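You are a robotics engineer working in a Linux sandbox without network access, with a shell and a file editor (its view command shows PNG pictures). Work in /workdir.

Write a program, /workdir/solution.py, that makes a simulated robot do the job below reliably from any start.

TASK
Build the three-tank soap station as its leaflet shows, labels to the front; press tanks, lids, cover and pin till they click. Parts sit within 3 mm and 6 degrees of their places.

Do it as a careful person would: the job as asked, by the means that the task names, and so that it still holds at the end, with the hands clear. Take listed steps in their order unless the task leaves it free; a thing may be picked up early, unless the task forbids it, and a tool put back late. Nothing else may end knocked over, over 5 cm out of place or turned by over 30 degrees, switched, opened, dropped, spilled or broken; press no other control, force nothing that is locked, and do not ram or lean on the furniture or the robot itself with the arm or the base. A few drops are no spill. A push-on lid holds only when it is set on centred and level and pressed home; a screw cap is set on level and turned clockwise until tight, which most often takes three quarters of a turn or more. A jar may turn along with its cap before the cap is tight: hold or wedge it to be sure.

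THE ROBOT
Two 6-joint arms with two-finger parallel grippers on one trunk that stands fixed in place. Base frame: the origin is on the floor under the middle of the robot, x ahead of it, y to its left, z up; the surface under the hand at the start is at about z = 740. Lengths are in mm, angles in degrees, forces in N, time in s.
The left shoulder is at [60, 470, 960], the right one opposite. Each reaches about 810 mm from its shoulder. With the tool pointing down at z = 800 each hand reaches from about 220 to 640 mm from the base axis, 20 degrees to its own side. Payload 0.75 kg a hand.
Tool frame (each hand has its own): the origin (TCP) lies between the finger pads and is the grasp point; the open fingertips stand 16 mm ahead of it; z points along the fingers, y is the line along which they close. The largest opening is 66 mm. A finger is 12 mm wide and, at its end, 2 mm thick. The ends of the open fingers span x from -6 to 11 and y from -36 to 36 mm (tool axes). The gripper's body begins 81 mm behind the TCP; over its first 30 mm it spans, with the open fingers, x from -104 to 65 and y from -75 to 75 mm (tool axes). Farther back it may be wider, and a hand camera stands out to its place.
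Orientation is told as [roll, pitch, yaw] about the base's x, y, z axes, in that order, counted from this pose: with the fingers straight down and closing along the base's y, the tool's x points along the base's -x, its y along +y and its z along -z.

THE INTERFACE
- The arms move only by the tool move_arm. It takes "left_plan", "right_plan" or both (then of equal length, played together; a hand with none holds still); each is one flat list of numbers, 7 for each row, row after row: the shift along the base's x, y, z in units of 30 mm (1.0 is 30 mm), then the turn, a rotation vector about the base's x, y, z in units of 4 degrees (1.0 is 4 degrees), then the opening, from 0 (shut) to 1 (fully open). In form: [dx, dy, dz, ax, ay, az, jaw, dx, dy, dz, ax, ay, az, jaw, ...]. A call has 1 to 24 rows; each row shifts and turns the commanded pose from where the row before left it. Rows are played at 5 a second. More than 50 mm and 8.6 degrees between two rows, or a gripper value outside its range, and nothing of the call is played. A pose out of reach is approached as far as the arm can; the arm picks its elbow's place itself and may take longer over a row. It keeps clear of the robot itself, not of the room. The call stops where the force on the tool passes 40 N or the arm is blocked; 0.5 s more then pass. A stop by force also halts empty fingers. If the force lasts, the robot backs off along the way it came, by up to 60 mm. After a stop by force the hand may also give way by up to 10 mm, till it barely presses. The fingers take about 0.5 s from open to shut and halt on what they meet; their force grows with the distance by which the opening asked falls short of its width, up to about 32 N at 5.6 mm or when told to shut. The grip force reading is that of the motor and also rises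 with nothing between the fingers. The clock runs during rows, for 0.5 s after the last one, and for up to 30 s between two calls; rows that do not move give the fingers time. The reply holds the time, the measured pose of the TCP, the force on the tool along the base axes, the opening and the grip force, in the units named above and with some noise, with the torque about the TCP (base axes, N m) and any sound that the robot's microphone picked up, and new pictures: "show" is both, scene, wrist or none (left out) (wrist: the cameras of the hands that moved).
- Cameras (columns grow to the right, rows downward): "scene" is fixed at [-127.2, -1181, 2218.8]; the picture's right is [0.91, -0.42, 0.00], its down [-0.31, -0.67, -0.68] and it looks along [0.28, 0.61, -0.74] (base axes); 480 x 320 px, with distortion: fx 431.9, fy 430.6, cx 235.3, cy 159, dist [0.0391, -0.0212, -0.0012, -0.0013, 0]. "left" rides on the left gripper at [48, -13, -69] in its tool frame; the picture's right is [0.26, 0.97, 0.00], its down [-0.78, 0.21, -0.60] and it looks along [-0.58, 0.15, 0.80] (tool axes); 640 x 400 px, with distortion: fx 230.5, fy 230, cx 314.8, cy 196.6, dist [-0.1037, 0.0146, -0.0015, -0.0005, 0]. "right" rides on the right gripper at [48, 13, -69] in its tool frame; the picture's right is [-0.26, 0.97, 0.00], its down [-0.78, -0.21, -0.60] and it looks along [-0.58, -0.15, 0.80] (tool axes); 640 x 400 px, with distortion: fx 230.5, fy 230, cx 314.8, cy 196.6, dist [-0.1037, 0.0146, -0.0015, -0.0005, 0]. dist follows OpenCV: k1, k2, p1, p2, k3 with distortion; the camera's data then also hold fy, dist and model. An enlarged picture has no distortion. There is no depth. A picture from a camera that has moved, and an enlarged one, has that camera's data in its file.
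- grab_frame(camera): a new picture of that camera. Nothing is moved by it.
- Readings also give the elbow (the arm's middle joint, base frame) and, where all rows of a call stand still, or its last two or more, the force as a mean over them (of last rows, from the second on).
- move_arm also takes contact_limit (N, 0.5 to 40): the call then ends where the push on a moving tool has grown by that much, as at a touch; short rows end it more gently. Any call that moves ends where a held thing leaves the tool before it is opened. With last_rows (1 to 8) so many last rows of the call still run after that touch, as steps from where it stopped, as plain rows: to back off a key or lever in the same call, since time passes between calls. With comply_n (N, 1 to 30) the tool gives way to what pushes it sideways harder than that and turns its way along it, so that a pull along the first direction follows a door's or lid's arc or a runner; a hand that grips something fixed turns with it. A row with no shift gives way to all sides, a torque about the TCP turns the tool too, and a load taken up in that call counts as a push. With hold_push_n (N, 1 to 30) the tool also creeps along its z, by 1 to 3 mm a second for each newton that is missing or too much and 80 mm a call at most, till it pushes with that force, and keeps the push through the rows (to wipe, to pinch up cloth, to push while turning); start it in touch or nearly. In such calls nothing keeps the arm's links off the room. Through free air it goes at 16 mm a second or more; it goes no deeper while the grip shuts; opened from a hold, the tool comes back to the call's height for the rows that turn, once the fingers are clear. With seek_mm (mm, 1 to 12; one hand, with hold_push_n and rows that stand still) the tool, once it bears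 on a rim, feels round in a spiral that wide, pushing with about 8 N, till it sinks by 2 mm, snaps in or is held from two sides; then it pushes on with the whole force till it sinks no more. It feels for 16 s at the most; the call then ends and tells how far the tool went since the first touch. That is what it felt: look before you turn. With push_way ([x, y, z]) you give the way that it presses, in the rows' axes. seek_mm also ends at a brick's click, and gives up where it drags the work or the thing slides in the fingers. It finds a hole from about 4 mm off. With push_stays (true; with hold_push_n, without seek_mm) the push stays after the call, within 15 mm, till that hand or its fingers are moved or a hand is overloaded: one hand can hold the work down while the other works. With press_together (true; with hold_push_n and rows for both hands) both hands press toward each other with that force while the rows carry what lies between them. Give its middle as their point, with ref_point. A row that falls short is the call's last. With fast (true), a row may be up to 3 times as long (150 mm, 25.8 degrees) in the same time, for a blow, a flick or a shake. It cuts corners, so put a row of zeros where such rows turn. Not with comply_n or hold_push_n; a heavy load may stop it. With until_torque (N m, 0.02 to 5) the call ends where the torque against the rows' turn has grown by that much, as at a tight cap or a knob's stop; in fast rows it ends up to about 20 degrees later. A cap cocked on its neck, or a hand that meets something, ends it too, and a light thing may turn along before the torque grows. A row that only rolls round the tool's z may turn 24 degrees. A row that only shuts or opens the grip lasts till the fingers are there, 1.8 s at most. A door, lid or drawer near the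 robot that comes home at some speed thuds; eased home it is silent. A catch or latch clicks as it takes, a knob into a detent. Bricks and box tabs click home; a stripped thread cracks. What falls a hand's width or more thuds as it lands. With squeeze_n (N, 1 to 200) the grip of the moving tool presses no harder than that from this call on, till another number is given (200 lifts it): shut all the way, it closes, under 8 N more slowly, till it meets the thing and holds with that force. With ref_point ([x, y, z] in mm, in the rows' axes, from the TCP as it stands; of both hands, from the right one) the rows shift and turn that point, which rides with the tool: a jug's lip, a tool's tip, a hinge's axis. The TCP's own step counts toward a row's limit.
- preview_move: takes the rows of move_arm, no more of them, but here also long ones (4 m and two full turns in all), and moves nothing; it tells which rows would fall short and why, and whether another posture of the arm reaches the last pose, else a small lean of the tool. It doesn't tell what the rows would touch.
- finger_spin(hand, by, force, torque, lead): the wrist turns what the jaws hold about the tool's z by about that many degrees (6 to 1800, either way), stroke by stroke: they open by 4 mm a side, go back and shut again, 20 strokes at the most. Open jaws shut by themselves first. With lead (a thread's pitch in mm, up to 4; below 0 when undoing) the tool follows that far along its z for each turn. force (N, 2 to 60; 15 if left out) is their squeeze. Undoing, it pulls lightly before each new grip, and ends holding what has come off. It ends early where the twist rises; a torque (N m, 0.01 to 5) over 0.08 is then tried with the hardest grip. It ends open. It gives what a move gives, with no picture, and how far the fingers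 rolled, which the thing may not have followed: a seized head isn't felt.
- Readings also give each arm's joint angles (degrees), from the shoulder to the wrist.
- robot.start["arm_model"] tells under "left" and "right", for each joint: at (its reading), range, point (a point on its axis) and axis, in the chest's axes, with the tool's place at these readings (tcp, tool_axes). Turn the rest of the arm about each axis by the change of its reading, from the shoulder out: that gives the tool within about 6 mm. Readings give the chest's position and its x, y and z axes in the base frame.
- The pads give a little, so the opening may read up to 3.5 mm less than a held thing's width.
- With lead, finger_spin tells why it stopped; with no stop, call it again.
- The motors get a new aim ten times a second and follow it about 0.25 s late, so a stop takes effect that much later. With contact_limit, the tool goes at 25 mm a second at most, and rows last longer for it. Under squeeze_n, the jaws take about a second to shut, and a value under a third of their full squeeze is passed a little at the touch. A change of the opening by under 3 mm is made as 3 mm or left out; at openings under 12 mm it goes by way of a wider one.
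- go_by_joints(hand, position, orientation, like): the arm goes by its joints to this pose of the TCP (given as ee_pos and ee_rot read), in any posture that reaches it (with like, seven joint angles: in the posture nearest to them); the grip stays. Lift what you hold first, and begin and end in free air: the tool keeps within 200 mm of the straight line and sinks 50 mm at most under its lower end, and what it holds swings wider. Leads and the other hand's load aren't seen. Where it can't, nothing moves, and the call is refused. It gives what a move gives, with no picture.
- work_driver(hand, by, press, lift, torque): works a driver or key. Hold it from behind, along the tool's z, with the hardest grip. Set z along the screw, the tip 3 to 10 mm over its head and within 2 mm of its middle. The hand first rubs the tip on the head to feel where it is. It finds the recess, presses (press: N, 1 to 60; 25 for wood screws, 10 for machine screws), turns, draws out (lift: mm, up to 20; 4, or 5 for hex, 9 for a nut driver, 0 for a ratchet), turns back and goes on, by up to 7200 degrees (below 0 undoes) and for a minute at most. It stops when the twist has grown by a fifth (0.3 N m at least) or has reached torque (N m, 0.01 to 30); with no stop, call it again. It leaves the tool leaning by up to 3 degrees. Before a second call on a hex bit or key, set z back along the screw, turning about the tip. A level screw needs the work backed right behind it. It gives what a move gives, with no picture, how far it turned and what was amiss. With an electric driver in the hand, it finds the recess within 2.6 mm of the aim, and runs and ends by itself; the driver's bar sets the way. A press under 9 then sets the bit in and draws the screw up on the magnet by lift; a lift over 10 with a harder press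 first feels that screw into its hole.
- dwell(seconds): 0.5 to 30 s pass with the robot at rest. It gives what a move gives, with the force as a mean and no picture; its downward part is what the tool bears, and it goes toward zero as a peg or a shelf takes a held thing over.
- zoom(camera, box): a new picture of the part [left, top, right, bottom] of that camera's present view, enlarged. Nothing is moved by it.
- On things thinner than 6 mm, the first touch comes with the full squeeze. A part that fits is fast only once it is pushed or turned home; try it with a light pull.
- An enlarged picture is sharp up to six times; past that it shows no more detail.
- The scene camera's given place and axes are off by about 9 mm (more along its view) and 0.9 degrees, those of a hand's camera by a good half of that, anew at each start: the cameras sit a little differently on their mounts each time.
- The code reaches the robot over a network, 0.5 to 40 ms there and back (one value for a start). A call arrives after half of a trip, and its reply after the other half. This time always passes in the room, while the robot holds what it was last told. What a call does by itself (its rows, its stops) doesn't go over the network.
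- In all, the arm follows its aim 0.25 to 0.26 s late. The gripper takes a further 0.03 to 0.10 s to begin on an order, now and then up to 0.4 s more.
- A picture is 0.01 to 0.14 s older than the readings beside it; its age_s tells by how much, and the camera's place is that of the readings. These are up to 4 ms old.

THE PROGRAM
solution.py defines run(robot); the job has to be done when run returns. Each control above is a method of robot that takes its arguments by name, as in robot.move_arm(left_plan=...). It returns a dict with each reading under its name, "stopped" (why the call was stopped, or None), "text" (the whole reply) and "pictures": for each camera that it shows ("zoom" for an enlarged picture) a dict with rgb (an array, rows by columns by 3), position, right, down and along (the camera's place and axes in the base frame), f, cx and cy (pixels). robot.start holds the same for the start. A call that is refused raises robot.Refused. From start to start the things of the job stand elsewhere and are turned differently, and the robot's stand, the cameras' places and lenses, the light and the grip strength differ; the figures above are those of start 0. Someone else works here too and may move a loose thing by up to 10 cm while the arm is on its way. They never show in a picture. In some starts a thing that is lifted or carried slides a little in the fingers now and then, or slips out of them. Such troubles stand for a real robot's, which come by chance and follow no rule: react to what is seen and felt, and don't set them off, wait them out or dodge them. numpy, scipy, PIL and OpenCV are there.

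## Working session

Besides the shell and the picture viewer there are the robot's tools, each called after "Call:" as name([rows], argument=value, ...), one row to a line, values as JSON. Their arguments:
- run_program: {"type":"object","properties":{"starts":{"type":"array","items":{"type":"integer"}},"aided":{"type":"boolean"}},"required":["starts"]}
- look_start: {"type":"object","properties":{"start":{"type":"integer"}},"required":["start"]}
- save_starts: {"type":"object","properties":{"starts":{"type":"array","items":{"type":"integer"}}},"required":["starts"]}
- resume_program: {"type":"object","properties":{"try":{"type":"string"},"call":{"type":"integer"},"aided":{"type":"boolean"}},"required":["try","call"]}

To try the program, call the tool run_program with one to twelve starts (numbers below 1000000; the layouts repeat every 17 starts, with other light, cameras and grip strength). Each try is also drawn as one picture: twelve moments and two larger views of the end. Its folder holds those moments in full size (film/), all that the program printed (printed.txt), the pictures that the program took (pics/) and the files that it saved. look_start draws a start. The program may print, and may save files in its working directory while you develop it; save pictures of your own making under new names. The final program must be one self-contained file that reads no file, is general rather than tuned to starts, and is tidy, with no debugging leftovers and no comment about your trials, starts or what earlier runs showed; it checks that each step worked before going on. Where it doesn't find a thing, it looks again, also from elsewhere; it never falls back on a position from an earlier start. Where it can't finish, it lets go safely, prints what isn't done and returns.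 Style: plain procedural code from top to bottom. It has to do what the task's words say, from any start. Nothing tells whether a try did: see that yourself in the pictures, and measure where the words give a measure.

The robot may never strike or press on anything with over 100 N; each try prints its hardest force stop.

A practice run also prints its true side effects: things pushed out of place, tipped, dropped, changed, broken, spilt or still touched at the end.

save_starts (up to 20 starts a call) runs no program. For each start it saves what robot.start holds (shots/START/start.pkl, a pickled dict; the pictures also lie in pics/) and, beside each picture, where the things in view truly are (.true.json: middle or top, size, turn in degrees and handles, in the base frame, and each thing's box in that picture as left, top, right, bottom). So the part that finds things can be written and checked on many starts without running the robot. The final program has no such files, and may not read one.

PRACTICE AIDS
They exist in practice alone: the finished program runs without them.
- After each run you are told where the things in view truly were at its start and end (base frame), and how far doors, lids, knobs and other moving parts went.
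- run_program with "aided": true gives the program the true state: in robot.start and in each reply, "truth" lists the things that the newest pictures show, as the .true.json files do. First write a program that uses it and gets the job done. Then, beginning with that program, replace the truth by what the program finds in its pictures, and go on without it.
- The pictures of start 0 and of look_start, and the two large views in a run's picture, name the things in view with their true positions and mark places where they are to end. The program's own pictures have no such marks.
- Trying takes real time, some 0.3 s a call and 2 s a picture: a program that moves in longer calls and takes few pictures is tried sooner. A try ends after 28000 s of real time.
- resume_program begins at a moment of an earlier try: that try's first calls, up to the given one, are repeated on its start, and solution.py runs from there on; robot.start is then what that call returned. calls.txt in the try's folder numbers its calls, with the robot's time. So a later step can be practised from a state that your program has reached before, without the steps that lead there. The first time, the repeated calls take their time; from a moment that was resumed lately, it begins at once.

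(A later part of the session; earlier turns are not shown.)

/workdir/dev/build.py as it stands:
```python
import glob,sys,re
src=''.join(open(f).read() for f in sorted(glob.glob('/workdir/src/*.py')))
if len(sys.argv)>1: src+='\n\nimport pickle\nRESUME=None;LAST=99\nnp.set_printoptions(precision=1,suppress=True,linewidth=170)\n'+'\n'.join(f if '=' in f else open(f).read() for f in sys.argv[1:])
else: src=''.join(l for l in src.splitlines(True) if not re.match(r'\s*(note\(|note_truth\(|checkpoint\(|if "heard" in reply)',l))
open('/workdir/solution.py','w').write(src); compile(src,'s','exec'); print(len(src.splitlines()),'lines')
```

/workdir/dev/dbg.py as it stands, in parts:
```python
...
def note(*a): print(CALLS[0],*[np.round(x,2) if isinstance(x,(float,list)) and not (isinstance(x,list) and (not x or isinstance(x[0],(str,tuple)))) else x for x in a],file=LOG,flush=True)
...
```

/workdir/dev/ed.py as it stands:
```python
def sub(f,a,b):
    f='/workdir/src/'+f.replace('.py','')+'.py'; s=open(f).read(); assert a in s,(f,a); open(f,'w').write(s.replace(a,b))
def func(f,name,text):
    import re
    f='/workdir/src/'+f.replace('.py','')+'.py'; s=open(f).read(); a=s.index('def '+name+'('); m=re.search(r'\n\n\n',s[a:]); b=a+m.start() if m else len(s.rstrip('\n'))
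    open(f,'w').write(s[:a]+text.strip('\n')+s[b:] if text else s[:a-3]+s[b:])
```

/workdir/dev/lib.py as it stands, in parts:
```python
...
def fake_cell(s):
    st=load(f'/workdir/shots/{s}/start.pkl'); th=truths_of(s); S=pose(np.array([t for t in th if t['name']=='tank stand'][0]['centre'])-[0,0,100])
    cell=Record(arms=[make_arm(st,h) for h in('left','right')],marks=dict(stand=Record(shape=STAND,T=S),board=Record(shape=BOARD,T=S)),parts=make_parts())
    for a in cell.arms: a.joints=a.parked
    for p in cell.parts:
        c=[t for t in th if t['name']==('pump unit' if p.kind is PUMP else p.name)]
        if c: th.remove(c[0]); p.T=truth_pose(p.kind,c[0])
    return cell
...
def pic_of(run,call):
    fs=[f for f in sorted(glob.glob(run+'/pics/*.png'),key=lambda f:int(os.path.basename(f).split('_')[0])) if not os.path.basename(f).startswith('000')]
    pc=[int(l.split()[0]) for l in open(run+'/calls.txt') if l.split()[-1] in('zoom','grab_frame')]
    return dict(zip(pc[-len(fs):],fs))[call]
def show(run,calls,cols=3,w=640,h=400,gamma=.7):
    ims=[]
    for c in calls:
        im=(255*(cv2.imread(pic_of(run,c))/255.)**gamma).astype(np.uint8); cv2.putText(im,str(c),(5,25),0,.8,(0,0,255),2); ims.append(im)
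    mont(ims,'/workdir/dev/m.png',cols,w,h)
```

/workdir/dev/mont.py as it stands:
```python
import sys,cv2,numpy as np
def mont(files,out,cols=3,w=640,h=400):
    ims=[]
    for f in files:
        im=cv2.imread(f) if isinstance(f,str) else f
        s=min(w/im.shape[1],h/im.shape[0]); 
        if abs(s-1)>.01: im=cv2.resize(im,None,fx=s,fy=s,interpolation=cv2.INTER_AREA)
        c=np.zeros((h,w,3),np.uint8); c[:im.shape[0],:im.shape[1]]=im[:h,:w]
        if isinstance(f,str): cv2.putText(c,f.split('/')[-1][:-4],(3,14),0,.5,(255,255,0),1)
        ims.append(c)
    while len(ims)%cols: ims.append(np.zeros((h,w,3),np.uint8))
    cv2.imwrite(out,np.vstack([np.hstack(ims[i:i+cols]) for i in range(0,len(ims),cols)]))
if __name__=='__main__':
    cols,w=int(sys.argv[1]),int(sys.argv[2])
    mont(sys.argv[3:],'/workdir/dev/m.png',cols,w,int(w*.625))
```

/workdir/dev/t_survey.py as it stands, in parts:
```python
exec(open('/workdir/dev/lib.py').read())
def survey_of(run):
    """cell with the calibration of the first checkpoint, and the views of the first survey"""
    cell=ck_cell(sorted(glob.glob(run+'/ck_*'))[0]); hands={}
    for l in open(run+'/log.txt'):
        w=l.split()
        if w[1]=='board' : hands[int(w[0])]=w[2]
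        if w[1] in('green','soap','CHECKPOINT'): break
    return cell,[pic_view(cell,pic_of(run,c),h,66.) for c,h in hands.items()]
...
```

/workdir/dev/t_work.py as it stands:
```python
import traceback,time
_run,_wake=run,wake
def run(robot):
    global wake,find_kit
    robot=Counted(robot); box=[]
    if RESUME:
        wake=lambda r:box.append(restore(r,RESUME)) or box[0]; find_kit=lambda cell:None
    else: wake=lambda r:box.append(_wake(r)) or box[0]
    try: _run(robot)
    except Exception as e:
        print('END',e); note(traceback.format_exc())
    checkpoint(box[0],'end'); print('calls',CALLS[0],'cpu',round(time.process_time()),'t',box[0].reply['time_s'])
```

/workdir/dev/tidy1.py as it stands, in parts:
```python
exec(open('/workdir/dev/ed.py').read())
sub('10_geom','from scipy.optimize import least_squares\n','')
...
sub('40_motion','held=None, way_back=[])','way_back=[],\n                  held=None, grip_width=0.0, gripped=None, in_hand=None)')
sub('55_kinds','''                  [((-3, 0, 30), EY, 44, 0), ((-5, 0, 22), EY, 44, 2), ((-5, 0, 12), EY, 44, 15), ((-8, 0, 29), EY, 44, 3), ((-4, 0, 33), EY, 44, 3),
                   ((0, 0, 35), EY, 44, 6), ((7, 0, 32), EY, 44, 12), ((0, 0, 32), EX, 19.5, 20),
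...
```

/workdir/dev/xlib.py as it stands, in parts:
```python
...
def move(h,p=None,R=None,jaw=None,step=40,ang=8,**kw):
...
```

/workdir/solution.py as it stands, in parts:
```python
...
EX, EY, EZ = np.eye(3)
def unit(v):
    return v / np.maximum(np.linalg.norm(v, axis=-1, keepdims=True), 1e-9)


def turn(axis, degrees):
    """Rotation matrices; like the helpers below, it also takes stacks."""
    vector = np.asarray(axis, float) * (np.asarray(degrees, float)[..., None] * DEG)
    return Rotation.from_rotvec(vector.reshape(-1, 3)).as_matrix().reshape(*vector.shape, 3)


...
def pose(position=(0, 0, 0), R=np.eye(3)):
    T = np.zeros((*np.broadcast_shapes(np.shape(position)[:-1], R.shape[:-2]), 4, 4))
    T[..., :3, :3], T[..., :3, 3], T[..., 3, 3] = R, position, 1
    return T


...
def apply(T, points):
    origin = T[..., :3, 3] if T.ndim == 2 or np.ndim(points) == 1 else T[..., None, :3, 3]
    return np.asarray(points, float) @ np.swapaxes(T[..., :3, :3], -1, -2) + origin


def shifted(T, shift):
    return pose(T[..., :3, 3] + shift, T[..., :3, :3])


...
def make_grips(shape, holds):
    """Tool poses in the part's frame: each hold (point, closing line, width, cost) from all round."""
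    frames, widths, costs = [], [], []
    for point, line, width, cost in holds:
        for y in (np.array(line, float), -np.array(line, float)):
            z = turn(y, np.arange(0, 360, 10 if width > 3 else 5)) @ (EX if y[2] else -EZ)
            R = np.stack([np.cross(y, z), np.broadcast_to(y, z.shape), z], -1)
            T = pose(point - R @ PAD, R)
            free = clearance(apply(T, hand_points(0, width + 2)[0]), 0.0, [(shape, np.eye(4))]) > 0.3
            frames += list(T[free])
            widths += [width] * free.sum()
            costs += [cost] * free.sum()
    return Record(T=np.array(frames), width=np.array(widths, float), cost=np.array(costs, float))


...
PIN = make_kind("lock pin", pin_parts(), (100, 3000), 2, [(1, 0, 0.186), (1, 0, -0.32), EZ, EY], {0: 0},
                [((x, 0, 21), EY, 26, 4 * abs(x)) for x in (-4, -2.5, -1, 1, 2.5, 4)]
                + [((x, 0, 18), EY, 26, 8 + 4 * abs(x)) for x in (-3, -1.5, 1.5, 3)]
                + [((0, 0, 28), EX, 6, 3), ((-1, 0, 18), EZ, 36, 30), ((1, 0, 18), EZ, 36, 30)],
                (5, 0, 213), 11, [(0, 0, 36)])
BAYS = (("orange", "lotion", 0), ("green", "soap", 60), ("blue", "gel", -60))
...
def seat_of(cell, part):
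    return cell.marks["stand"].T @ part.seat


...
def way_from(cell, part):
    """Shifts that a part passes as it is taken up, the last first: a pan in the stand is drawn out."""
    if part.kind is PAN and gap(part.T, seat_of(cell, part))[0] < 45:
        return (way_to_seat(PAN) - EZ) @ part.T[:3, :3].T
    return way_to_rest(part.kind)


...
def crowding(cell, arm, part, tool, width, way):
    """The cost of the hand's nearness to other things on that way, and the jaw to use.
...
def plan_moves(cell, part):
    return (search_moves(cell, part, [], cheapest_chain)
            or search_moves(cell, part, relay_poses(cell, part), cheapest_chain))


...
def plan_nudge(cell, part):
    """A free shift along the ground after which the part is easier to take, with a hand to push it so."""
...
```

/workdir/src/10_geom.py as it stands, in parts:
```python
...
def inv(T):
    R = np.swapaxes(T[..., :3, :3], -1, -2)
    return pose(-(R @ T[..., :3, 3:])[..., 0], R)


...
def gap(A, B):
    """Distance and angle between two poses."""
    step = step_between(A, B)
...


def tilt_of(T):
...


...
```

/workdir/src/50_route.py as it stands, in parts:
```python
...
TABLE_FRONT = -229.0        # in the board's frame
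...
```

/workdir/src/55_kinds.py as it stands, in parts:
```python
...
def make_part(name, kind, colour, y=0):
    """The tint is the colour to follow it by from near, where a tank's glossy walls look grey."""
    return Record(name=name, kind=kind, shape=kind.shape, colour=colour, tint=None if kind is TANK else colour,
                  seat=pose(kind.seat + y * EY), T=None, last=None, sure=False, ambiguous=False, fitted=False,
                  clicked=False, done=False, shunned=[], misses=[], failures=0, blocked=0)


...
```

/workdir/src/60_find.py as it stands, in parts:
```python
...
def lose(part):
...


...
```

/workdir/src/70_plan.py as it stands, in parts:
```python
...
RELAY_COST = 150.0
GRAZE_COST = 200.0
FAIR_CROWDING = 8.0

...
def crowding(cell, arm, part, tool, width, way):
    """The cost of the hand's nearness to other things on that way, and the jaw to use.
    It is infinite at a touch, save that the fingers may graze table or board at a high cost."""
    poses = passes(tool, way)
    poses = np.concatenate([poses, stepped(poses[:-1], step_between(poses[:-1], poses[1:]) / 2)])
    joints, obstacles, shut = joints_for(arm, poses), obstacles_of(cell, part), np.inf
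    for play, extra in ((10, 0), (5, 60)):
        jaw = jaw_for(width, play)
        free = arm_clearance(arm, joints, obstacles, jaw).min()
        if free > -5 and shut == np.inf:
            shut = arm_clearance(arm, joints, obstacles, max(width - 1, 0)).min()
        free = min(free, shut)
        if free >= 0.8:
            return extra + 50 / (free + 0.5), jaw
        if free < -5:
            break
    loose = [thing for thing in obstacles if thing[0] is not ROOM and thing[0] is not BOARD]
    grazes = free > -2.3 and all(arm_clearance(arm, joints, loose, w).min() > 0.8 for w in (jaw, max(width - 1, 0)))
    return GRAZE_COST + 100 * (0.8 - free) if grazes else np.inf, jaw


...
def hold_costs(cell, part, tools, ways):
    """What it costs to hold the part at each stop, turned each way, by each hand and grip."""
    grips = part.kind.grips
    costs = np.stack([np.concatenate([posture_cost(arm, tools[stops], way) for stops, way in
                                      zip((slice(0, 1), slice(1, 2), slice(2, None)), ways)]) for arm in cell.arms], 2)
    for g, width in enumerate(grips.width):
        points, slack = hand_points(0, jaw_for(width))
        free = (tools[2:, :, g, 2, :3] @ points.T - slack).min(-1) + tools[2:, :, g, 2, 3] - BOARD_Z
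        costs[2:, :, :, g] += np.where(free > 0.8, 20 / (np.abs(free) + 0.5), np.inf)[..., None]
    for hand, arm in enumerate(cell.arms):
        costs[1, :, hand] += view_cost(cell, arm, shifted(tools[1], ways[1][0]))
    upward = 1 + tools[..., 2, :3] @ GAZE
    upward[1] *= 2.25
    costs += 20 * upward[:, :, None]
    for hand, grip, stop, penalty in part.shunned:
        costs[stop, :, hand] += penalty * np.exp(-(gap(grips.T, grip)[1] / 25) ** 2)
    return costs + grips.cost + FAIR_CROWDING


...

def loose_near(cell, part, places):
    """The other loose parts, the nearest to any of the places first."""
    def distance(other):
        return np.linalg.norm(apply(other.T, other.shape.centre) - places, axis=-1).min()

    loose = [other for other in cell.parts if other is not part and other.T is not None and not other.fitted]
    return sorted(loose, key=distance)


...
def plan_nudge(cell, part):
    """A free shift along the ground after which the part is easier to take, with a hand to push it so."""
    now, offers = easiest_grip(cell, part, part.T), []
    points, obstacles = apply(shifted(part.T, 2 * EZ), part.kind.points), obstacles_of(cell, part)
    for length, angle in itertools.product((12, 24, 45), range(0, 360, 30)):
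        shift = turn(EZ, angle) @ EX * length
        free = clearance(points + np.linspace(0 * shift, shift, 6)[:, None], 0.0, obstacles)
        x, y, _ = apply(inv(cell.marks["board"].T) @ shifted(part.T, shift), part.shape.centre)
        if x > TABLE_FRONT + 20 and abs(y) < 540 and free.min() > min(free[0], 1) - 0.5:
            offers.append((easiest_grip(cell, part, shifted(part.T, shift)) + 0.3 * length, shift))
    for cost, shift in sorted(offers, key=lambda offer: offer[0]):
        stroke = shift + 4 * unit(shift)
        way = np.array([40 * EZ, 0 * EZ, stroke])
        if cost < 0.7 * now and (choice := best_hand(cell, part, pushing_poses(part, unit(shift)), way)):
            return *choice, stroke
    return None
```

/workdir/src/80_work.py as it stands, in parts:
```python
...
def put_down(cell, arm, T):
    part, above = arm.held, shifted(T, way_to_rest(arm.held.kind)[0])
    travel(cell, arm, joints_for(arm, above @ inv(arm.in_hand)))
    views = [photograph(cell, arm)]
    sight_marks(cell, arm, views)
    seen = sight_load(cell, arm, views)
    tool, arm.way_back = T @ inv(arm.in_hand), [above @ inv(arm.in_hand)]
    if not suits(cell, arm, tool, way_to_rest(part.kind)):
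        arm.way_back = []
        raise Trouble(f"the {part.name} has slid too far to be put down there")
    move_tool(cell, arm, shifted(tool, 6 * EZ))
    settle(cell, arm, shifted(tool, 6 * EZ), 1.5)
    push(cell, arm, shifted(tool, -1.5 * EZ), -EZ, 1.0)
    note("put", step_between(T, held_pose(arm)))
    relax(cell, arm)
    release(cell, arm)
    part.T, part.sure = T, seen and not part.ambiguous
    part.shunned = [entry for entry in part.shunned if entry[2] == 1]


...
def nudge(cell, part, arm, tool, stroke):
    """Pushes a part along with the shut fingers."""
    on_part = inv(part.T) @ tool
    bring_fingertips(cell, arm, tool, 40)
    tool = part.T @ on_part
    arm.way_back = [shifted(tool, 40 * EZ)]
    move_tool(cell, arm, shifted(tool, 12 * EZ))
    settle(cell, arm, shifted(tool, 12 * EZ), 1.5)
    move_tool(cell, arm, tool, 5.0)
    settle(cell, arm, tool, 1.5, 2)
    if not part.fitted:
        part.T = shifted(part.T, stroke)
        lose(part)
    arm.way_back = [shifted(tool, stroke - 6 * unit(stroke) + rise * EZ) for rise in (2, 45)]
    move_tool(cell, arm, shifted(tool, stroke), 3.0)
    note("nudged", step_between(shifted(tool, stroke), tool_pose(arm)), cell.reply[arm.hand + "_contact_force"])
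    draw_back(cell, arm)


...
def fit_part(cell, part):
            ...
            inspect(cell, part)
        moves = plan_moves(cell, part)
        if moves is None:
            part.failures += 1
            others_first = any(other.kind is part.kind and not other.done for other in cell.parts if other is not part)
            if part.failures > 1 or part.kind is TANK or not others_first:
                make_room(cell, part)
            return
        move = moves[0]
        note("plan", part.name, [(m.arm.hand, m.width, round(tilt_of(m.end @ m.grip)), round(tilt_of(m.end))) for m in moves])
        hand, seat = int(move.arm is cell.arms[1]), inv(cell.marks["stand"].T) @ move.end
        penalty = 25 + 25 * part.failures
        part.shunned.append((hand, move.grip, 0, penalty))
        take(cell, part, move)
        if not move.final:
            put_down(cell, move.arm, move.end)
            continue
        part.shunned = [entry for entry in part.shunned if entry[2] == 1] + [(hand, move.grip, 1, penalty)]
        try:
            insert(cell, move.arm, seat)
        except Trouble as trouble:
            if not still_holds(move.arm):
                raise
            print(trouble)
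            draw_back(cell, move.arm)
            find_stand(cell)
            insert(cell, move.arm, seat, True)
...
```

```bash
cd /workdir; export OMP_NUM_THREADS=1; ls -d runs/03[3-6]* | tr '\n' ' '; python3 - <<'E'
exec(open('/workdir/dev/lib.py').read())
import re
ims=[]
for run in ['runs/033_start35','runs/033_start36']:
    L=open(run+'/log.txt').read().split('CHECKPOINT lock pin')[1].splitlines()
    print('\n'.join(l[:130] for l in L[:60] if re.search('inspect|plan|take|at grip|width|truth|load',l))[:900])
    i=[int(l.split()[0]) for l in L if ' inspect ' in l][0]; t=[int(l.split()[0]) for l in L if ' take ' in l][0]
    pc=[int(l.split()[0]) for l in open(run+'/calls.txt') if l.split()[-1] in('zoom',)]
    k=pc.index(i)
    for c in (pc[k-1],i,t):
        im=(255*(cv2.imread(pic_of(run,c))/255.)**.7).astype(np.uint8); cv2.putText(im,run[-7:]+' '+str(c),(5,25),0,.8,(0,0,255),2); ims.append(im)
mont(ims,'/workdir/dev/m.png',3,560,350)
E
```

```text
runs/033_start31 runs/033_start33 runs/033_start34 runs/033_start35 runs/033_start36 runs/033_start37 runs/034_start38 runs/034_start39 runs/034_start40 runs/034_start41 runs/034_start42 runs/034_start43 runs/034_start44 runs/034_start45 runs/035_start46 runs/035_start47 runs/036_start48 runs/036_start49 runs/036_start50 runs/036_start51 runs/036_start52 961 inspect lock pin 2 0.52 76 76 -21 83
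961 plan lock pin [('right', np.float64(26.0), 140, 0)]
966 take lock pin 0.49 147 [ 0.7 -0.9  1.5  0.   0.   0.1]
966   truth lock pin [0.7 0.3 1.2] tilt 83.0 82 yaw -0.1 off [-5.6  0.2  0. ]
969 at grip [ 0.6  0.5  0.5 -0.1  0.  -0. ]
970 width 24.8 26.0
973 load lock pin 0.35 144 [ 0.7 -0.2  0.3  0.  -0.1  0. ] 0.3 [ 0.3 -0.4  1.2  0.1 -1.1 -0.2] 
973   truth lock pin [1.1 0.2 1.7] tilt 82.6 82 yaw -0.0 off [-5.6  0.2  0. ]
978 load lock pin 0.37 288 [ 0.6 -0.2  0.8  0.1 -0.5  0. ] 0.37 [ 0.3 -0.4  1.   0.8 -2.3  0.1] 
978   truth lock pin [-0.5  1.2 -0.7] tilt 0.4 1 yaw 0.2 off [-6.2  0.2  0. ]
981 load lock pin 0.42 293 [ 0.6 -0.3  0.8  0.1 -0.3  0. ] 0.42 [ 0.5 -0.3  0.9  0.5 -1.2  0.3] 
981   truth lock pin [-0.2  1.6 -1.1] tilt 0.1 1 yaw 0.3 off [-6.3  0.3  0. ]
1060 inspect lock pin 2 0.51 87 87 -11 82
1060 plan lock pin [('right', np.float64(26.0), 130, 0)]
1065 take lock pin 0.45 153 [ 1.1 -0.5  1.7  0.  -0.  -0.3]
1065   truth lock pin [ 1.5 -0.7  1.4] tilt 82.4 82 yaw -0.1 off [-7.3  2.1  0. ]
1070 at grip [0.2 0.1 0.5 0.1 0.2 0.1]
1071 width 25.0 26.0
1074 load lock pin 0.4 139 [-0.2  0.2 -0.1 -0.1 -0.1  0.1] 0.4 [-0.3  0.4 -0.1 -0.5 -0.8  0.1] 
1074   truth lock pin [ 1.3 -0.3  1.2] tilt 82.2 82 yaw -0.2 off [-7.3  2.1  0. ]
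1078 load lock pin 0.32 280 [-0.7  0.   0.6 -0.  -0.8  0. ] 0.33 [-1.4 -0.   1.3  0.5 -4.6 -0.1] 
1078   truth lock pin [ 0.7  0.1 -1.1] tilt 0.8 1 yaw -4.6 off [-7.6  2.2  0. ]
1081 load lock pin 0.36 280 [-0.4  0.1  0.4 -0.1 -0.4  0.2] 0.4 [-0.6  0.1  0.7 -0.2 -1.5  0.1] 
1081   truth lock pin [ 0.5  0.7 -1.7] tilt 0.4 1 yaw -4.6 off [-7.9  2.2  0. ]
```

View /workdir/dev/m.png

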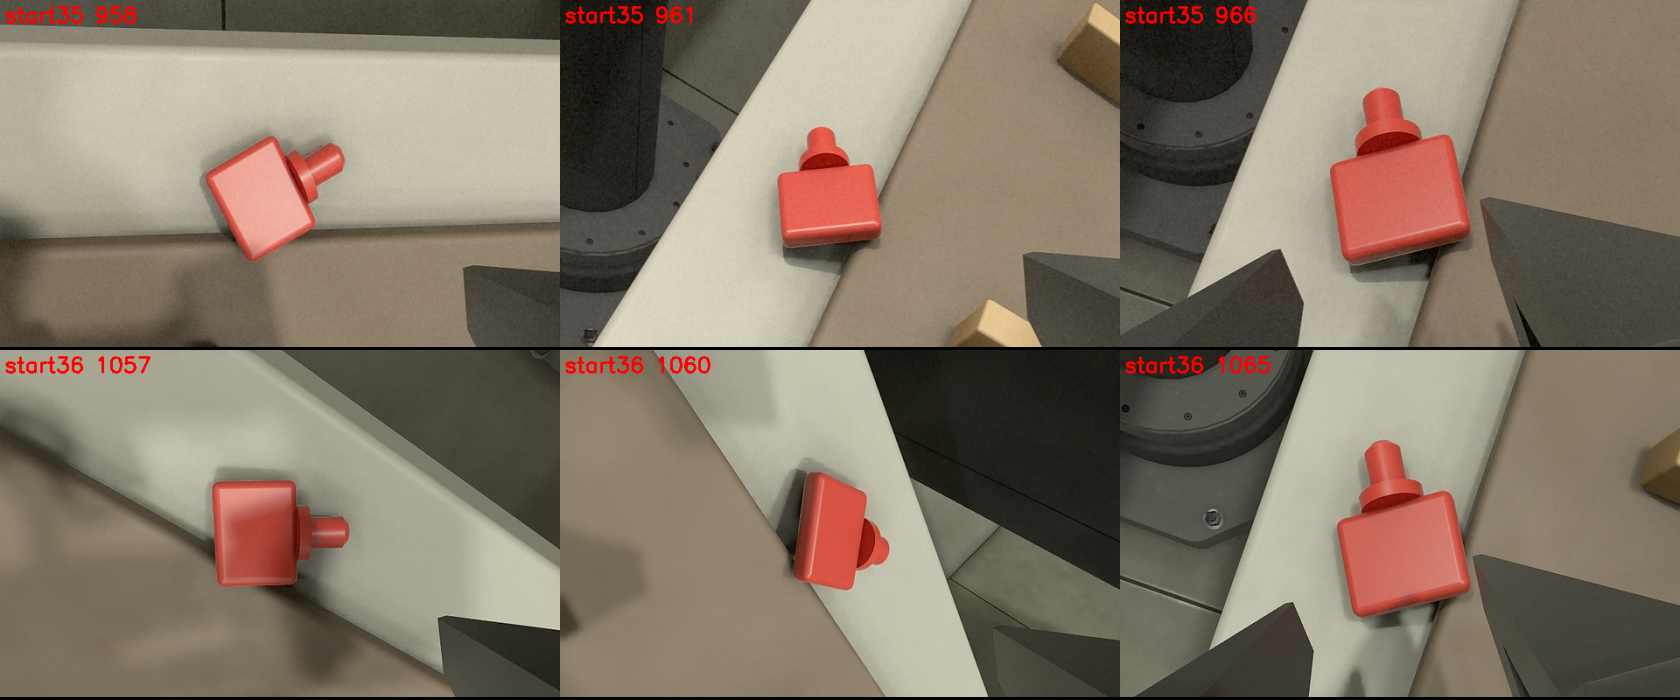

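```bash
cd /workdir; export OMP_NUM_THREADS=1 OPENBLAS_NUM_THREADS=1; cp solution.py dev/solution_035.py; cat > dev/t_strip.py <<'E'
exec(open('/workdir/dev/t_mc.py').read().split("if __name__")[0])
def first_cost(cell,p,m):
    T=p.T@m.twist; return crowding(cell,m.arm,p,T@m.grip,m.width,way_from(cell,p))[0]
cell=fake_cell(16); pin=cell.parts[-1]; B=cell.marks['board'].T
for p in cell.parts[:-1]: p.T=seat_of(cell,p); p.done=p.fitted=True
for g in map(float,sys.argv[2:]):
  out=[]
  for yaw in range(0,360,20):
    T=pose(R=turn(EZ,yaw))@PIN.rests[int(sys.argv[1])]
    x=apply(T,pin.shape.corners)[:,0].max()
    pin.T=B@shifted(T,(-184-g-x,-191,-10))
    m=plan_moves(cell,pin)
    s='-' if m is None else '%d%s'%(m[0].width,'g' if first_cost(cell,pin,m[0])>=200 else '')+'>'*(len(m)-1)
    if m is None or 'g' in s: s+='N' if plan_nudge(cell,pin) else '!'
    out.append('%d:%s'%(yaw,s))
  print('gap',g,' '.join(out),flush=True)
E
python3 dev/t_strip.py 0 1 6 > /tmp/g1 2>&1 &
mkdir -p /tmp/old; sleep 3; python3 - <<'E'
exec(open('/workdir/dev/ed.py').read())
sub('55_kinds','''@ (EX if y[2] else -EZ)''','''@ (np.cross(EY, y) if y[2] else -EZ)''')
sub('55_kinds','''                + [((0, 0, 28), EX, 6, 3), ((-1, 0, 18), EZ, 36, 30), ((1, 0, 18), EZ, 36, 30)],
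''','''                + [((x, 0, 18), unit(np.array([slope, 0, 1])), 35.5, 25) for x in (-1, -2.5) for slope in (-0.186, 0.16)]
                + [((0, 0, 28), EX, 6, 3)],
''')
E
python3 dev/t_strip.py 0 1 6 > /tmp/g2 2>&1; wait; cat /tmp/g1; echo; cat /tmp/g2
```

```text
gap 1.0 0:26 20:26 40:26 60:26g! 80:26g>! 100:-! 120:26g! 140:26 160:26 180:26 200:26 220:26 240:26g! 260:-! 280:26g>! 300:26g! 320:26 340:26
gap 6.0 0:26 20:26 40:26 60:26 80:26g! 100:26g! 120:26g! 140:26 160:26 180:26 200:26 220:26 240:26g! 260:26g! 280:26g! 300:26 320:26 340:26

gap 1.0 0:26 20:26 40:26 60:35> 80:35> 100:35> 120:26g! 140:26 160:26 180:26 200:26 220:26 240:26g! 260:35> 280:35> 300:35> 320:26 340:26
gap 6.0 0:26 20:26 40:26 60:26 80:35> 100:35> 120:26g! 140:26 160:26 180:26 200:26 220:26 240:26g! 260:35> 280:35> 300:26 320:26 340:26
```

```bash
cd /workdir; export OMP_NUM_THREADS=1 OPENBLAS_NUM_THREADS=1; grep -n "shunned" src/*.py dev/dbg.py | cut -c1-170; python3 - <<'E'
exec(open('/workdir/dev/ed.py').read())
sub('55_kinds','''    """The tint is the colour to follow it by from near, where a tank's glossy walls look grey."""''',
'''    """The tint is the colour to follow it by from near, where a tank's glossy walls look grey.
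    Fumbles and misfits are the grips that have failed to lift it and to seat it."""''')
sub('55_kinds','shunned=[], misses','fumbles=[], misfits=[], misses')
sub('70_plan','''    for hand, grip, stop, penalty in part.shunned:
        costs[stop, :, hand] += penalty * np.exp(-(gap(grips.T, grip)[1] / 25) ** 2)
''','''    for stop, failed in enumerate((part.fumbles, part.misfits)):
        for hand, grip, penalty in failed:
            costs[stop, :, hand] += penalty * np.exp(-(gap(grips.T, grip)[1] / 25) ** 2)
''')
sub('70_plan','itertools.product((12, 24, 45), range(0, 360, 30))','itertools.product((7, 13, 24, 45), range(0, 360, 30))')
sub('70_plan','x > TABLE_FRONT + 20 and','x > TABLE_FRONT + 16 and')
sub('80_work','''    part.T, part.sure = T, seen and not part.ambiguous
    part.shunned = [entry for entry in part.shunned if entry[2] == 1]
''','''    part.T, part.sure, part.fumbles = T, seen and not part.ambiguous, []
''')
sub('80_work','''        part.T = shifted(part.T, stroke)
        lose(part)
''','''        part.T, part.fumbles = shifted(part.T, stroke), []
        lose(part)
''')
sub('80_work','''        move = moves[0]
''','''        move = moves[0]
        if part.fumbles and move.crowding > TIGHT_CROWDING and (nudging := plan_nudge(cell, part)):
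            note("nudge after fumble", part.name, nudging[0].hand, nudging[2], 180 - tilt_of(nudging[1]))
            nudge(cell, part, *nudging)
            return
''')
sub('80_work','''        hand, seat = int(move.arm is cell.arms[1]), inv(cell.marks["stand"].T) @ move.end
        penalty = 25 + 25 * part.failures
        part.shunned.append((hand, move.grip, 0, penalty))
''','''        seat = inv(cell.marks["stand"].T) @ move.end
        attempt = cell.arms.index(move.arm), move.grip, 25 + 25 * part.failures
        part.fumbles.append(attempt)
''')
sub('80_work','cell.arms.index(move.arm)','int(move.arm is cell.arms[1])')
sub('80_work','''        part.shunned = [entry for entry in part.shunned if entry[2] == 1] + [(hand, move.grip, 1, penalty)]
''','''        part.fumbles, part.misfits = [], part.misfits + [attempt]
''')
sub('80_work','''        if part.fumbles and move.crowding > TIGHT_CROWDING and (nudging := plan_nudge(cell, part)):
''','''        if part.fumbles and is_tight(cell, part, move) and (nudging := plan_nudge(cell, part)):
''')
sub('70_plan','''def loose_near(''','''def is_tight(cell, part, move):
    """Whether the fingers have less than their usual room where this move takes the part."""
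    tool = part.T @ move.twist @ move.grip
    return crowding(cell, move.arm, part, tool, move.width, way_from(cell, part))[0] > NARROW_COST


def loose_near(''')
sub('70_plan','GRAZE_COST = 200.0\n','NARROW_COST = 60.0\nGRAZE_COST = 200.0\n')
sub('70_plan','((10, 0), (5, 60))','((10, 0), (5, NARROW_COST))')
E
(python3 dev/t_strip.py 0 1 6 > /tmp/g1 2>&1 & python3 dev/t_strip.py 1 1 6 > /tmp/g2 2>&1; wait); cat /tmp/g1; echo; cat /tmp/g2
```

```text
src/55_kinds.py:87:                  clicked=False, done=False, shunned=[], misses=[], failures=0, blocked=0)
src/70_plan.py:163:    for hand, grip, stop, penalty in part.shunned:
src/80_work.py:134:    part.shunned = [entry for entry in part.shunned if entry[2] == 1]
src/80_work.py:429:        part.shunned.append((hand, move.grip, 0, penalty))
src/80_work.py:434:        part.shunned = [entry for entry in part.shunned if entry[2] == 1] + [(hand, move.grip, 1, penalty)]
gap 1.0 0:26 20:26 40:26 60:35> 80:35> 100:35> 120:26g! 140:26 160:26 180:26 200:26 220:26 240:26g! 260:35> 280:35> 300:35> 320:26 340:26
gap 6.0 0:26 20:26 40:26 60:26 80:35> 100:35> 120:26gN 140:26 160:26 180:26 200:26 220:26 240:26gN 260:35> 280:35> 300:26 320:26 340:26

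gap 1.0 0:26 20:26 40:26 60:26 80:26gN 100:26g! 120:26g! 140:26 160:26 180:26 200:26 220:26 240:26g! 260:26gN 280:26gN 300:26 320:26 340:26
gap 6.0 0:26 20:26 40:26 60:26 80:26 100:26 120:26 140:26 160:26 180:26 200:26 220:26 240:26 260:26 280:26 300:26 320:26 340:26
```

```bash
cd /workdir; python3 dev/build.py && python3 dev/lint.py; python3 dev/build.py dev/dbg.py dev/t_work.py
```

```text
2522 lines
long 1216 121 + [((x, 0, 18), unit(np.array([slope, 0, 1])), 35.5, 25) for x in (-1,
2606 lines
```

Call:
run_program(starts=[50,47], aided=true)

```text
start 50: the program ran to its end; ended at 1572 s after 1047 calls; force stops 1, the hardest at 40 N; side effects: none; picture: runs/037_start50/film.png
truly, at the start (base frame, mm): drip pan middle [559.0, 240.0, 758.0], turned -90.0 degrees; pump unit middle [382.0, 295.0, 776.0], turned 163.0 degrees; green push plate middle [437.0, 108.0, 771.0], turned 89.0 degrees; pump unit middle [345.0, 230.0, 778.0], turned -90.0 degrees; orange push plate middle [433.0, 310.0, 772.0], turned -90.0 degrees; pump unit middle [382.0, 362.0, 776.0], turned 16.0 degrees; blue push plate middle [678.0, 178.0, 750.0], turned -80.0 degrees; soap tank middle [590.0, -420.0, 799.0], turned -90.0 degrees; soap lid middle [475.0, -330.0, 758.0], turned -90.0 degrees; lotion tank middle [590.0, -240.0, 799.0], turned -90.0 degrees; lotion lid middle [485.0, -425.0, 758.0], turned -70.0 degrees; gel tank middle [590.0, -330.0, 799.0], turned -90.0 degrees; gel lid middle [516.0, -232.0, 758.0], turned 8.0 degrees; top cover middle [365.0, -330.0, 772.0], turned -90.0 degrees; lock pin middle [292.0, -241.0, 746.0], turned 178.0 degrees; tank stand middle [495.0, -50.0, 850.0], turned -90.0 degrees
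truly, at the end (base frame, mm): drip pan middle [480.0, -49.0, 768.0], turned -90.0 degrees; green push plate middle [463.0, 9.0, 818.0], turned -90.0 degrees; orange push plate middle [464.0, -51.0, 818.0], turned -90.0 degrees; blue push plate middle [464.0, -111.0, 818.0], turned -90.0 degrees; soap tank middle [501.0, 10.0, 881.0], turned -91.0 degrees; soap lid middle [501.0, 10.0, 933.0], turned -90.0 degrees; lotion tank middle [501.0, -50.0, 881.0], turned -90.0 degrees; lotion lid middle [501.0, -50.0, 933.0], turned 90.0 degrees; gel tank middle [501.0, -110.0, 881.0], turned -90.0 degrees; gel lid middle [501.0, -110.0, 933.0], turned -90.0 degrees; top cover middle [501.0, -50.0, 956.0], turned 90.0 degrees; lock pin middle [501.0, -50.0, 981.0], turned 90.0 degrees
The soap station is built.
calls 1047 cpu 195 t 1572.5

start 47: the program ran to its end; ended at 1582 s after 1011 calls; force stops 1, the hardest at 42 N; side effects: none; picture: runs/037_start47/film.png
truly, at the start (base frame, mm): drip pan middle [508.0, 290.0, 758.0], turned -90.0 degrees; pump unit middle [295.0, 355.0, 778.0], turned -90.0 degrees; green push plate middle [460.0, 156.0, 768.0], turned -37.0 degrees; pump unit middle [332.0, 286.0, 776.0], turned 91.0 degrees; orange push plate middle [432.0, 335.0, 768.0], turned 95.0 degrees; pump unit middle [295.0, 205.0, 778.0], turned -90.0 degrees; blue push plate middle [415.0, 220.0, 768.0], turned 109.0 degrees; soap tank middle [552.0, -404.0, 773.0], turned -141.0 degrees; soap lid middle [409.0, -313.0, 758.0], turned 156.0 degrees; lotion tank middle [540.0, -190.0, 799.0], turned -90.0 degrees; lotion lid middle [462.0, -390.0, 758.0], turned 105.0 degrees; gel tank middle [540.0, -280.0, 799.0], turned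 -90.0 degrees; gel lid middle [433.0, -164.0, 758.0], turned -10.0 degrees; top cover middle [315.0, -280.0, 772.0], turned -90.0 degrees; lock pin middle [346.0, 180.0, 756.0], turned -46.0 degrees; tank stand middle [445.0, 0.0, 850.0], turned -90.0 degrees
truly, at the end (base frame, mm): drip pan middle [430.0, 0.0, 768.0], turned -90.0 degrees; green push plate middle [413.0, 60.0, 818.0], turned -90.0 degrees; orange push plate middle [413.0, 1.0, 818.0], turned -90.0 degrees; blue push plate middle [413.0, -59.0, 818.0], turned -90.0 degrees; soap tank middle [450.0, 60.0, 881.0], turned -90.0 degrees; soap lid middle [450.0, 60.0, 933.0], turned 90.0 degrees; lotion tank middle [450.0, 0.0, 881.0], turned -90.0 degrees; lotion lid middle [450.0, 0.0, 933.0], turned -90.0 degrees; gel tank middle [450.0, -60.0, 881.0], turned -90.0 degrees; gel lid middle [450.0, -60.0, 933.0], turned 90.0 degrees; top cover middle [450.0, 0.0, 956.0], turned 90.0 degrees; lock pin middle [450.0, 1.0, 981.0], turned 90.0 degrees
the fingers missed the green push plate
the green push plate has slid too far to be fitted
the green push plate has slid too far to be fitted
the left arm stopped: stopped in row 2 (left hand): the force on the tool passed its limit at 42 N (the readings are from after the stop); the commanded pose is now the measured one
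The soap station is built.
calls 1011 cpu 206 t 1581.6
```

```bash
cd /workdir; awk '/CHECKPOINT lock pin/{p=1} /CHECKPOINT drip pan/{p=0} p' runs/037_start50/log.txt | grep -v "lag\|drive\| stand \| board " | cut -c1-140 | head -28; echo; awk '/CHECKPOINT green push/{p=1} /CHECKPOINT [bsol]/{p=0} p' runs/037_start47/log.txt | grep -v "lag\|drive\| stand \| board " | cut -c1-150 | head -60
```

```text
944 CHECKPOINT lock pin
951 inspect lock pin 2 0.47 86 86 6 99
951 plan lock pin [('right', np.float64(35.5), 170, 101), ('right', np.float64(26.0), 80, 0)]
956 take lock pin 0.57 125 [-0.5 -0.4  1.1  0.1 -0.1 -0.7]
956   truth lock pin [-2.   1.6  1.3] tilt 100.5 100 yaw -0.1 off [ 0.2 -3.7  0. ]
961 at grip [ 0.4  0.1 -0.5 -0.2 -0.3 -0.2]
962 width 34.9 35.5
963 push 1.0 [-0.7 -0.8 -2.2 -0.2  0.2 -0.1] [ 2.   1.8 -3.6] 34.9
965 load lock pin 0.43 128 [ 0.8  0.5  0.6  0.   0.1 -0.1] 0.39 [ 0.9  0.6  0.3 -0.1  1.3 -0.2] 
965   truth lock pin [-1.7  1.3  0.4] tilt 100.2 99 yaw -0.9 off [ 0.2 -3.7  0. ]
969 load lock pin 0.48 128 [ 0.9  0.3  0.7 -0.   0.2 -0. ] 0.49 [ 1.1  0.4  0.4 -0.3  2.4  0.2] 
969   truth lock pin [-0.3 -0.4  0.2] tilt 100.3 100 yaw -0.8 off [ 0.1 -3.5  0. ]
971 push 1.0 [-0.2  0.3 -1.6 -0.   0.2  0.3] [-1.5  0.  16. ] 34.9
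971 put [ 0.3 -0.4  0.1  0.  -0.2 -0.3]
975 plan lock pin [('right', np.float64(26.0), 90, 0)]
980 take lock pin 0.44 149 [ 0.4 -1.4  0.7  0.  -0.   0.2]
980   truth lock pin [-1.3  0.8  0.9] tilt 100.6 100 yaw -0.3 off [ 0.2 -3.9  0. ]
983 at grip [ 0.4  0.3 -0.3  0.1  0.1 -0.1]
984 width 24.8 26.0
985 push 1.0 [-0.9 -1.1 -1.3 -0.1  0.1  0.5] [-0.9 -1.3 -2.7] 24.8
987 load lock pin 0.35 146 [-1.5  0.  -0.3 -0.   0.1 -0. ] 0.36 [-1.4  0.1 -0.3  0.5  1.2  0.7] 
987   truth lock pin [-1.2  0.3  0.7] tilt 100.0 100 yaw -0.6 off [ 0.2 -3.9  0. ]
992 load lock pin 0.34 284 [-1.6  0.   0.2  0.1  0.4 -0.1] 0.36 [-1.2  0.1  0.4  1.4  3.1  0.8] 
992   truth lock pin [-0.2 -0.1 -0.7] tilt 0.4 0 yaw -0.5 off [-0.4 -4.4  0. ]
996 load lock pin 0.35 293 [-1.6 -0.   0.2  0.   0.3 -0.1] 0.37 [-1.2 -0.1  0.8  1.7  4.1  1.1] 
996   truth lock pin [ 0.5  0.  -1.2] tilt 0.2 0 yaw -0.3 off [-0.4 -4.6  0. ]
1000 above [ 0.1  0.2  0.4  0.2 -0.2  0.1]
1001 push 1.5 [ 0.4 -1.2 -2.6  0.1  0.3 -0.2] [0.2 0.2 6. ] 24.8

337 CHECKPOINT green push plate
344 inspect green push plate 2 0.5 136 136 38 0
344 plan green push plate [('left', np.float64(44.0), 150, 0), ('left', np.float64(44.0), 160, 0)]
351 take green push plate 0.54 151 [-0.5  0.5 -0.5 -0.  -0.1  0.2]
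351   truth green push plate [-2.1  1.  -0.5] tilt 0.1 0 yaw 1.0 off [-8.1  7.5  0. ]
356 at grip [-0.4 -0.3  0.7 -0.1 -0.1 -0.3]
357 width 43.0 44.0
358 push 1.0 [-0.1  0.6 -0.9  0.2  0.1  0.1] [ 0.6 -0.8 -3.3] 43.0
360 load green push plate 0.61 84 [ 0.2  0.2  0.5  0.1  0.  -0.2] 0.61 [ 0.5  0.4  1.   0.1  1.  -0.3] 
360   truth green push plate [-1.3 -0.1  0.2] tilt 1.1 1 yaw 0.2 off [-8.1  7.5  0. ]
364 load green push plate 0.37 77 [-0.7  0.3  1.9 -0.1  0.1  0.5] 0.37 [-4.8  0.6  2.2 -0.4 -5.4  1. ] SLID
364   truth green push plate [-1.4  1.  -2.6] tilt 5.5 2 yaw -0.7 off [-7.8  7.7  0. ]
367 push 1.0 [ 0.1  1.  -0.6  0.4  0.2  0.2] [-0.8  0.3  2. ] 43.0
367 put [-0.  -1.3 -0.8 -0.4 -0.2 -0.2]
371 plan green push plate [('left', np.float64(44.0), 160, 0)]
377 take green push plate 0.3 137 [-1.   7.1 -0.2  1.2 -0.2  0.6]
377   truth green push plate [-7.4 -8.5  7.8] tilt 1.3 90 yaw 0.3 off [-7.6  7.9  0. ]
379 at grip [-0.1  0.3  0.7  0.2  0.1 -0.1]
380 width 0.0 44.0
380 TROUBLE the fingers missed the green push plate
381 CHECKPOINT green push plate
390 inspect green push plate 2 0.44 94 94 82 91
394 inspect green push plate 3 0.51 176 176 109 90
394 plan green push plate [('left', np.float64(44.0), 130, 0)]
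400 take green push plate 0.64 161 [-0.3 -0.3 -0.1  0.   0.   0. ]
400   truth green push plate [-1.6 -1.4 -0.4] tilt 90.0 90 yaw 0.1 off [-7.5  7.9  0. ]
403 at grip [-0.3 -0.4  0.4  0.1  0.   0.2]
404 width 43.0 44.0
405 push 1.0 [ 0.6 -0.6  0.4 -0.2 -0.3  0.2] [ 2.9 -2.2 -4.7] 43.0
407 load green push plate 0.56 161 [-1.   0.3  0.1 -0.  -0.  -0. ] 0.56 [-1.2  0.4  0.3  0.2 -0.1 -0. ] 
407   truth green push plate [-1.9 -1.3 -0.1] tilt 89.8 90 yaw 1.0 off [-7.5  7.9  0. ]
412 load green push plate 0.53 322 [-2.3  0.4  0.2 -0.1 -1.7 -0.1] 0.53 [-2.7  0.5  0.7 -0.1 -2.2 -0.1] 
412   truth green push plate [-0.1 -1.3  0.2] tilt 2.0 3 yaw 0.9 off [-7.5  7.9  0. ]
423 load green push plate 0.51 322 [-2.3  0.4  0.2 -0.2 -1.7 -0.1] 0.52 [-2.8  0.6  0.7 -0.2 -2.3 -0. ] 
423   truth green push plate [-0.7 -1.6  0.7] tilt 0.9 1 yaw 0.2 off [-6.8  8.3  0. ]
423 TROUBLE the green push plate has slid too far to be fitted
427 load green push plate 0.53 161 [-2.3  0.2  0.1 -0.  -1.6  0. ] 0.54 [-3.1  0.4  0.8  0.1 -2.9  0.1] 
427   truth green push plate [ 0.1 -1.6  0.1] tilt 89.5 90 yaw 0.3 off [-6.6  7.9  0. ]
432 push 1.0 [-0.7  1.6 -2.1  0.2  0.  -0.6] [-2.4  5.3  6.1] 43.0
432 put [ 1.1 -1.7  0.7 -0.2 -0.   0.6]
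436 CHECKPOINT green push plate
445 inspect green push plate 2 0.46 103 103 50 91
445 plan green push plate [('left', np.float64(44.0), 110, 0)]
453 take green push plate 0.41 136 [-0.4  0.4 -1.5  0.  -0.1  0.1]
453   truth green push plate [-0.6 -1.4 -1.7] tilt 90.0 90 yaw 0.3 off [-6.7  7.9  0. ]
458 at grip [ 0.4 -0.6  0.3 -0.  -0.2 -0.2]
459 width 43.0 44.0
460 push 1.0 [ 0.1 -0.3  0.9 -0.2  0.1  0.2] [-0.3 -1.5 -3. ] 43.0
462 load green push plate 0.62 106 [ 1.1  0.5 -1.5 -0.2  0.4  0. ] 0.67 [ 1.2  0.6 -1.7 -0.4  0.5 -0.2] 
462   truth green push plate [ 0.1 -1.6 -0.6] tilt 90.3 90 yaw 0.2 off [-6.7  7.9  0. ]
466 load green push plate 0.66 212 [ 1.1  0.6 -0.6 -0.5  0.5  0.1] 0.67 [ 1.2  0.8 -0.8 -2.1  1.6 -0.4] 
466   truth green push plate [ 0.2 -1.4 -0.1] tilt 1.1 1 yaw 0.9 off [-6.8  7.9  0. ]
470 load green push plate 0.51 212 [ 1.   0.6 -0.5 -0.5  0.5  0.3] 0.53 [ 1.3  0.8 -0.9 -2.1  2.1 -0.4] 
470   truth green push plate [ 0.4 -0.1 -0. ] tilt 0.5 1 yaw 0.7 off [-6.8  7.9  0. ]
474 above [ 0.1  0.9 -0.1  0.1  0.1  0.2]
475 push 1.5 [-0.8 -0.6  1.7 -0.5 -0.1  0.1] [-0.5  4.2  1.4] 43.0
476 push 1.0 [-0.8 -0.5  0.  -0.2  0.3 -0. ] [-1.4  4.1  2.2] 43.0
477 push 2.0 [-0.7  0.4 -0.4 -0.2  0.2  0.1] [ 2.5 -1.7 -1.3] 43.0
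486 seat green push plate 0.51 396 123 [ 2.4 -1.  -0.8 -0.3 -4.2 -0.6] [-1.2  0.4  0.9]
486   truth green push plate [-1.1 -0.9  0.1] tilt 4.2 4 yaw 0.1 off [-7.4  8.2  0. ]
```

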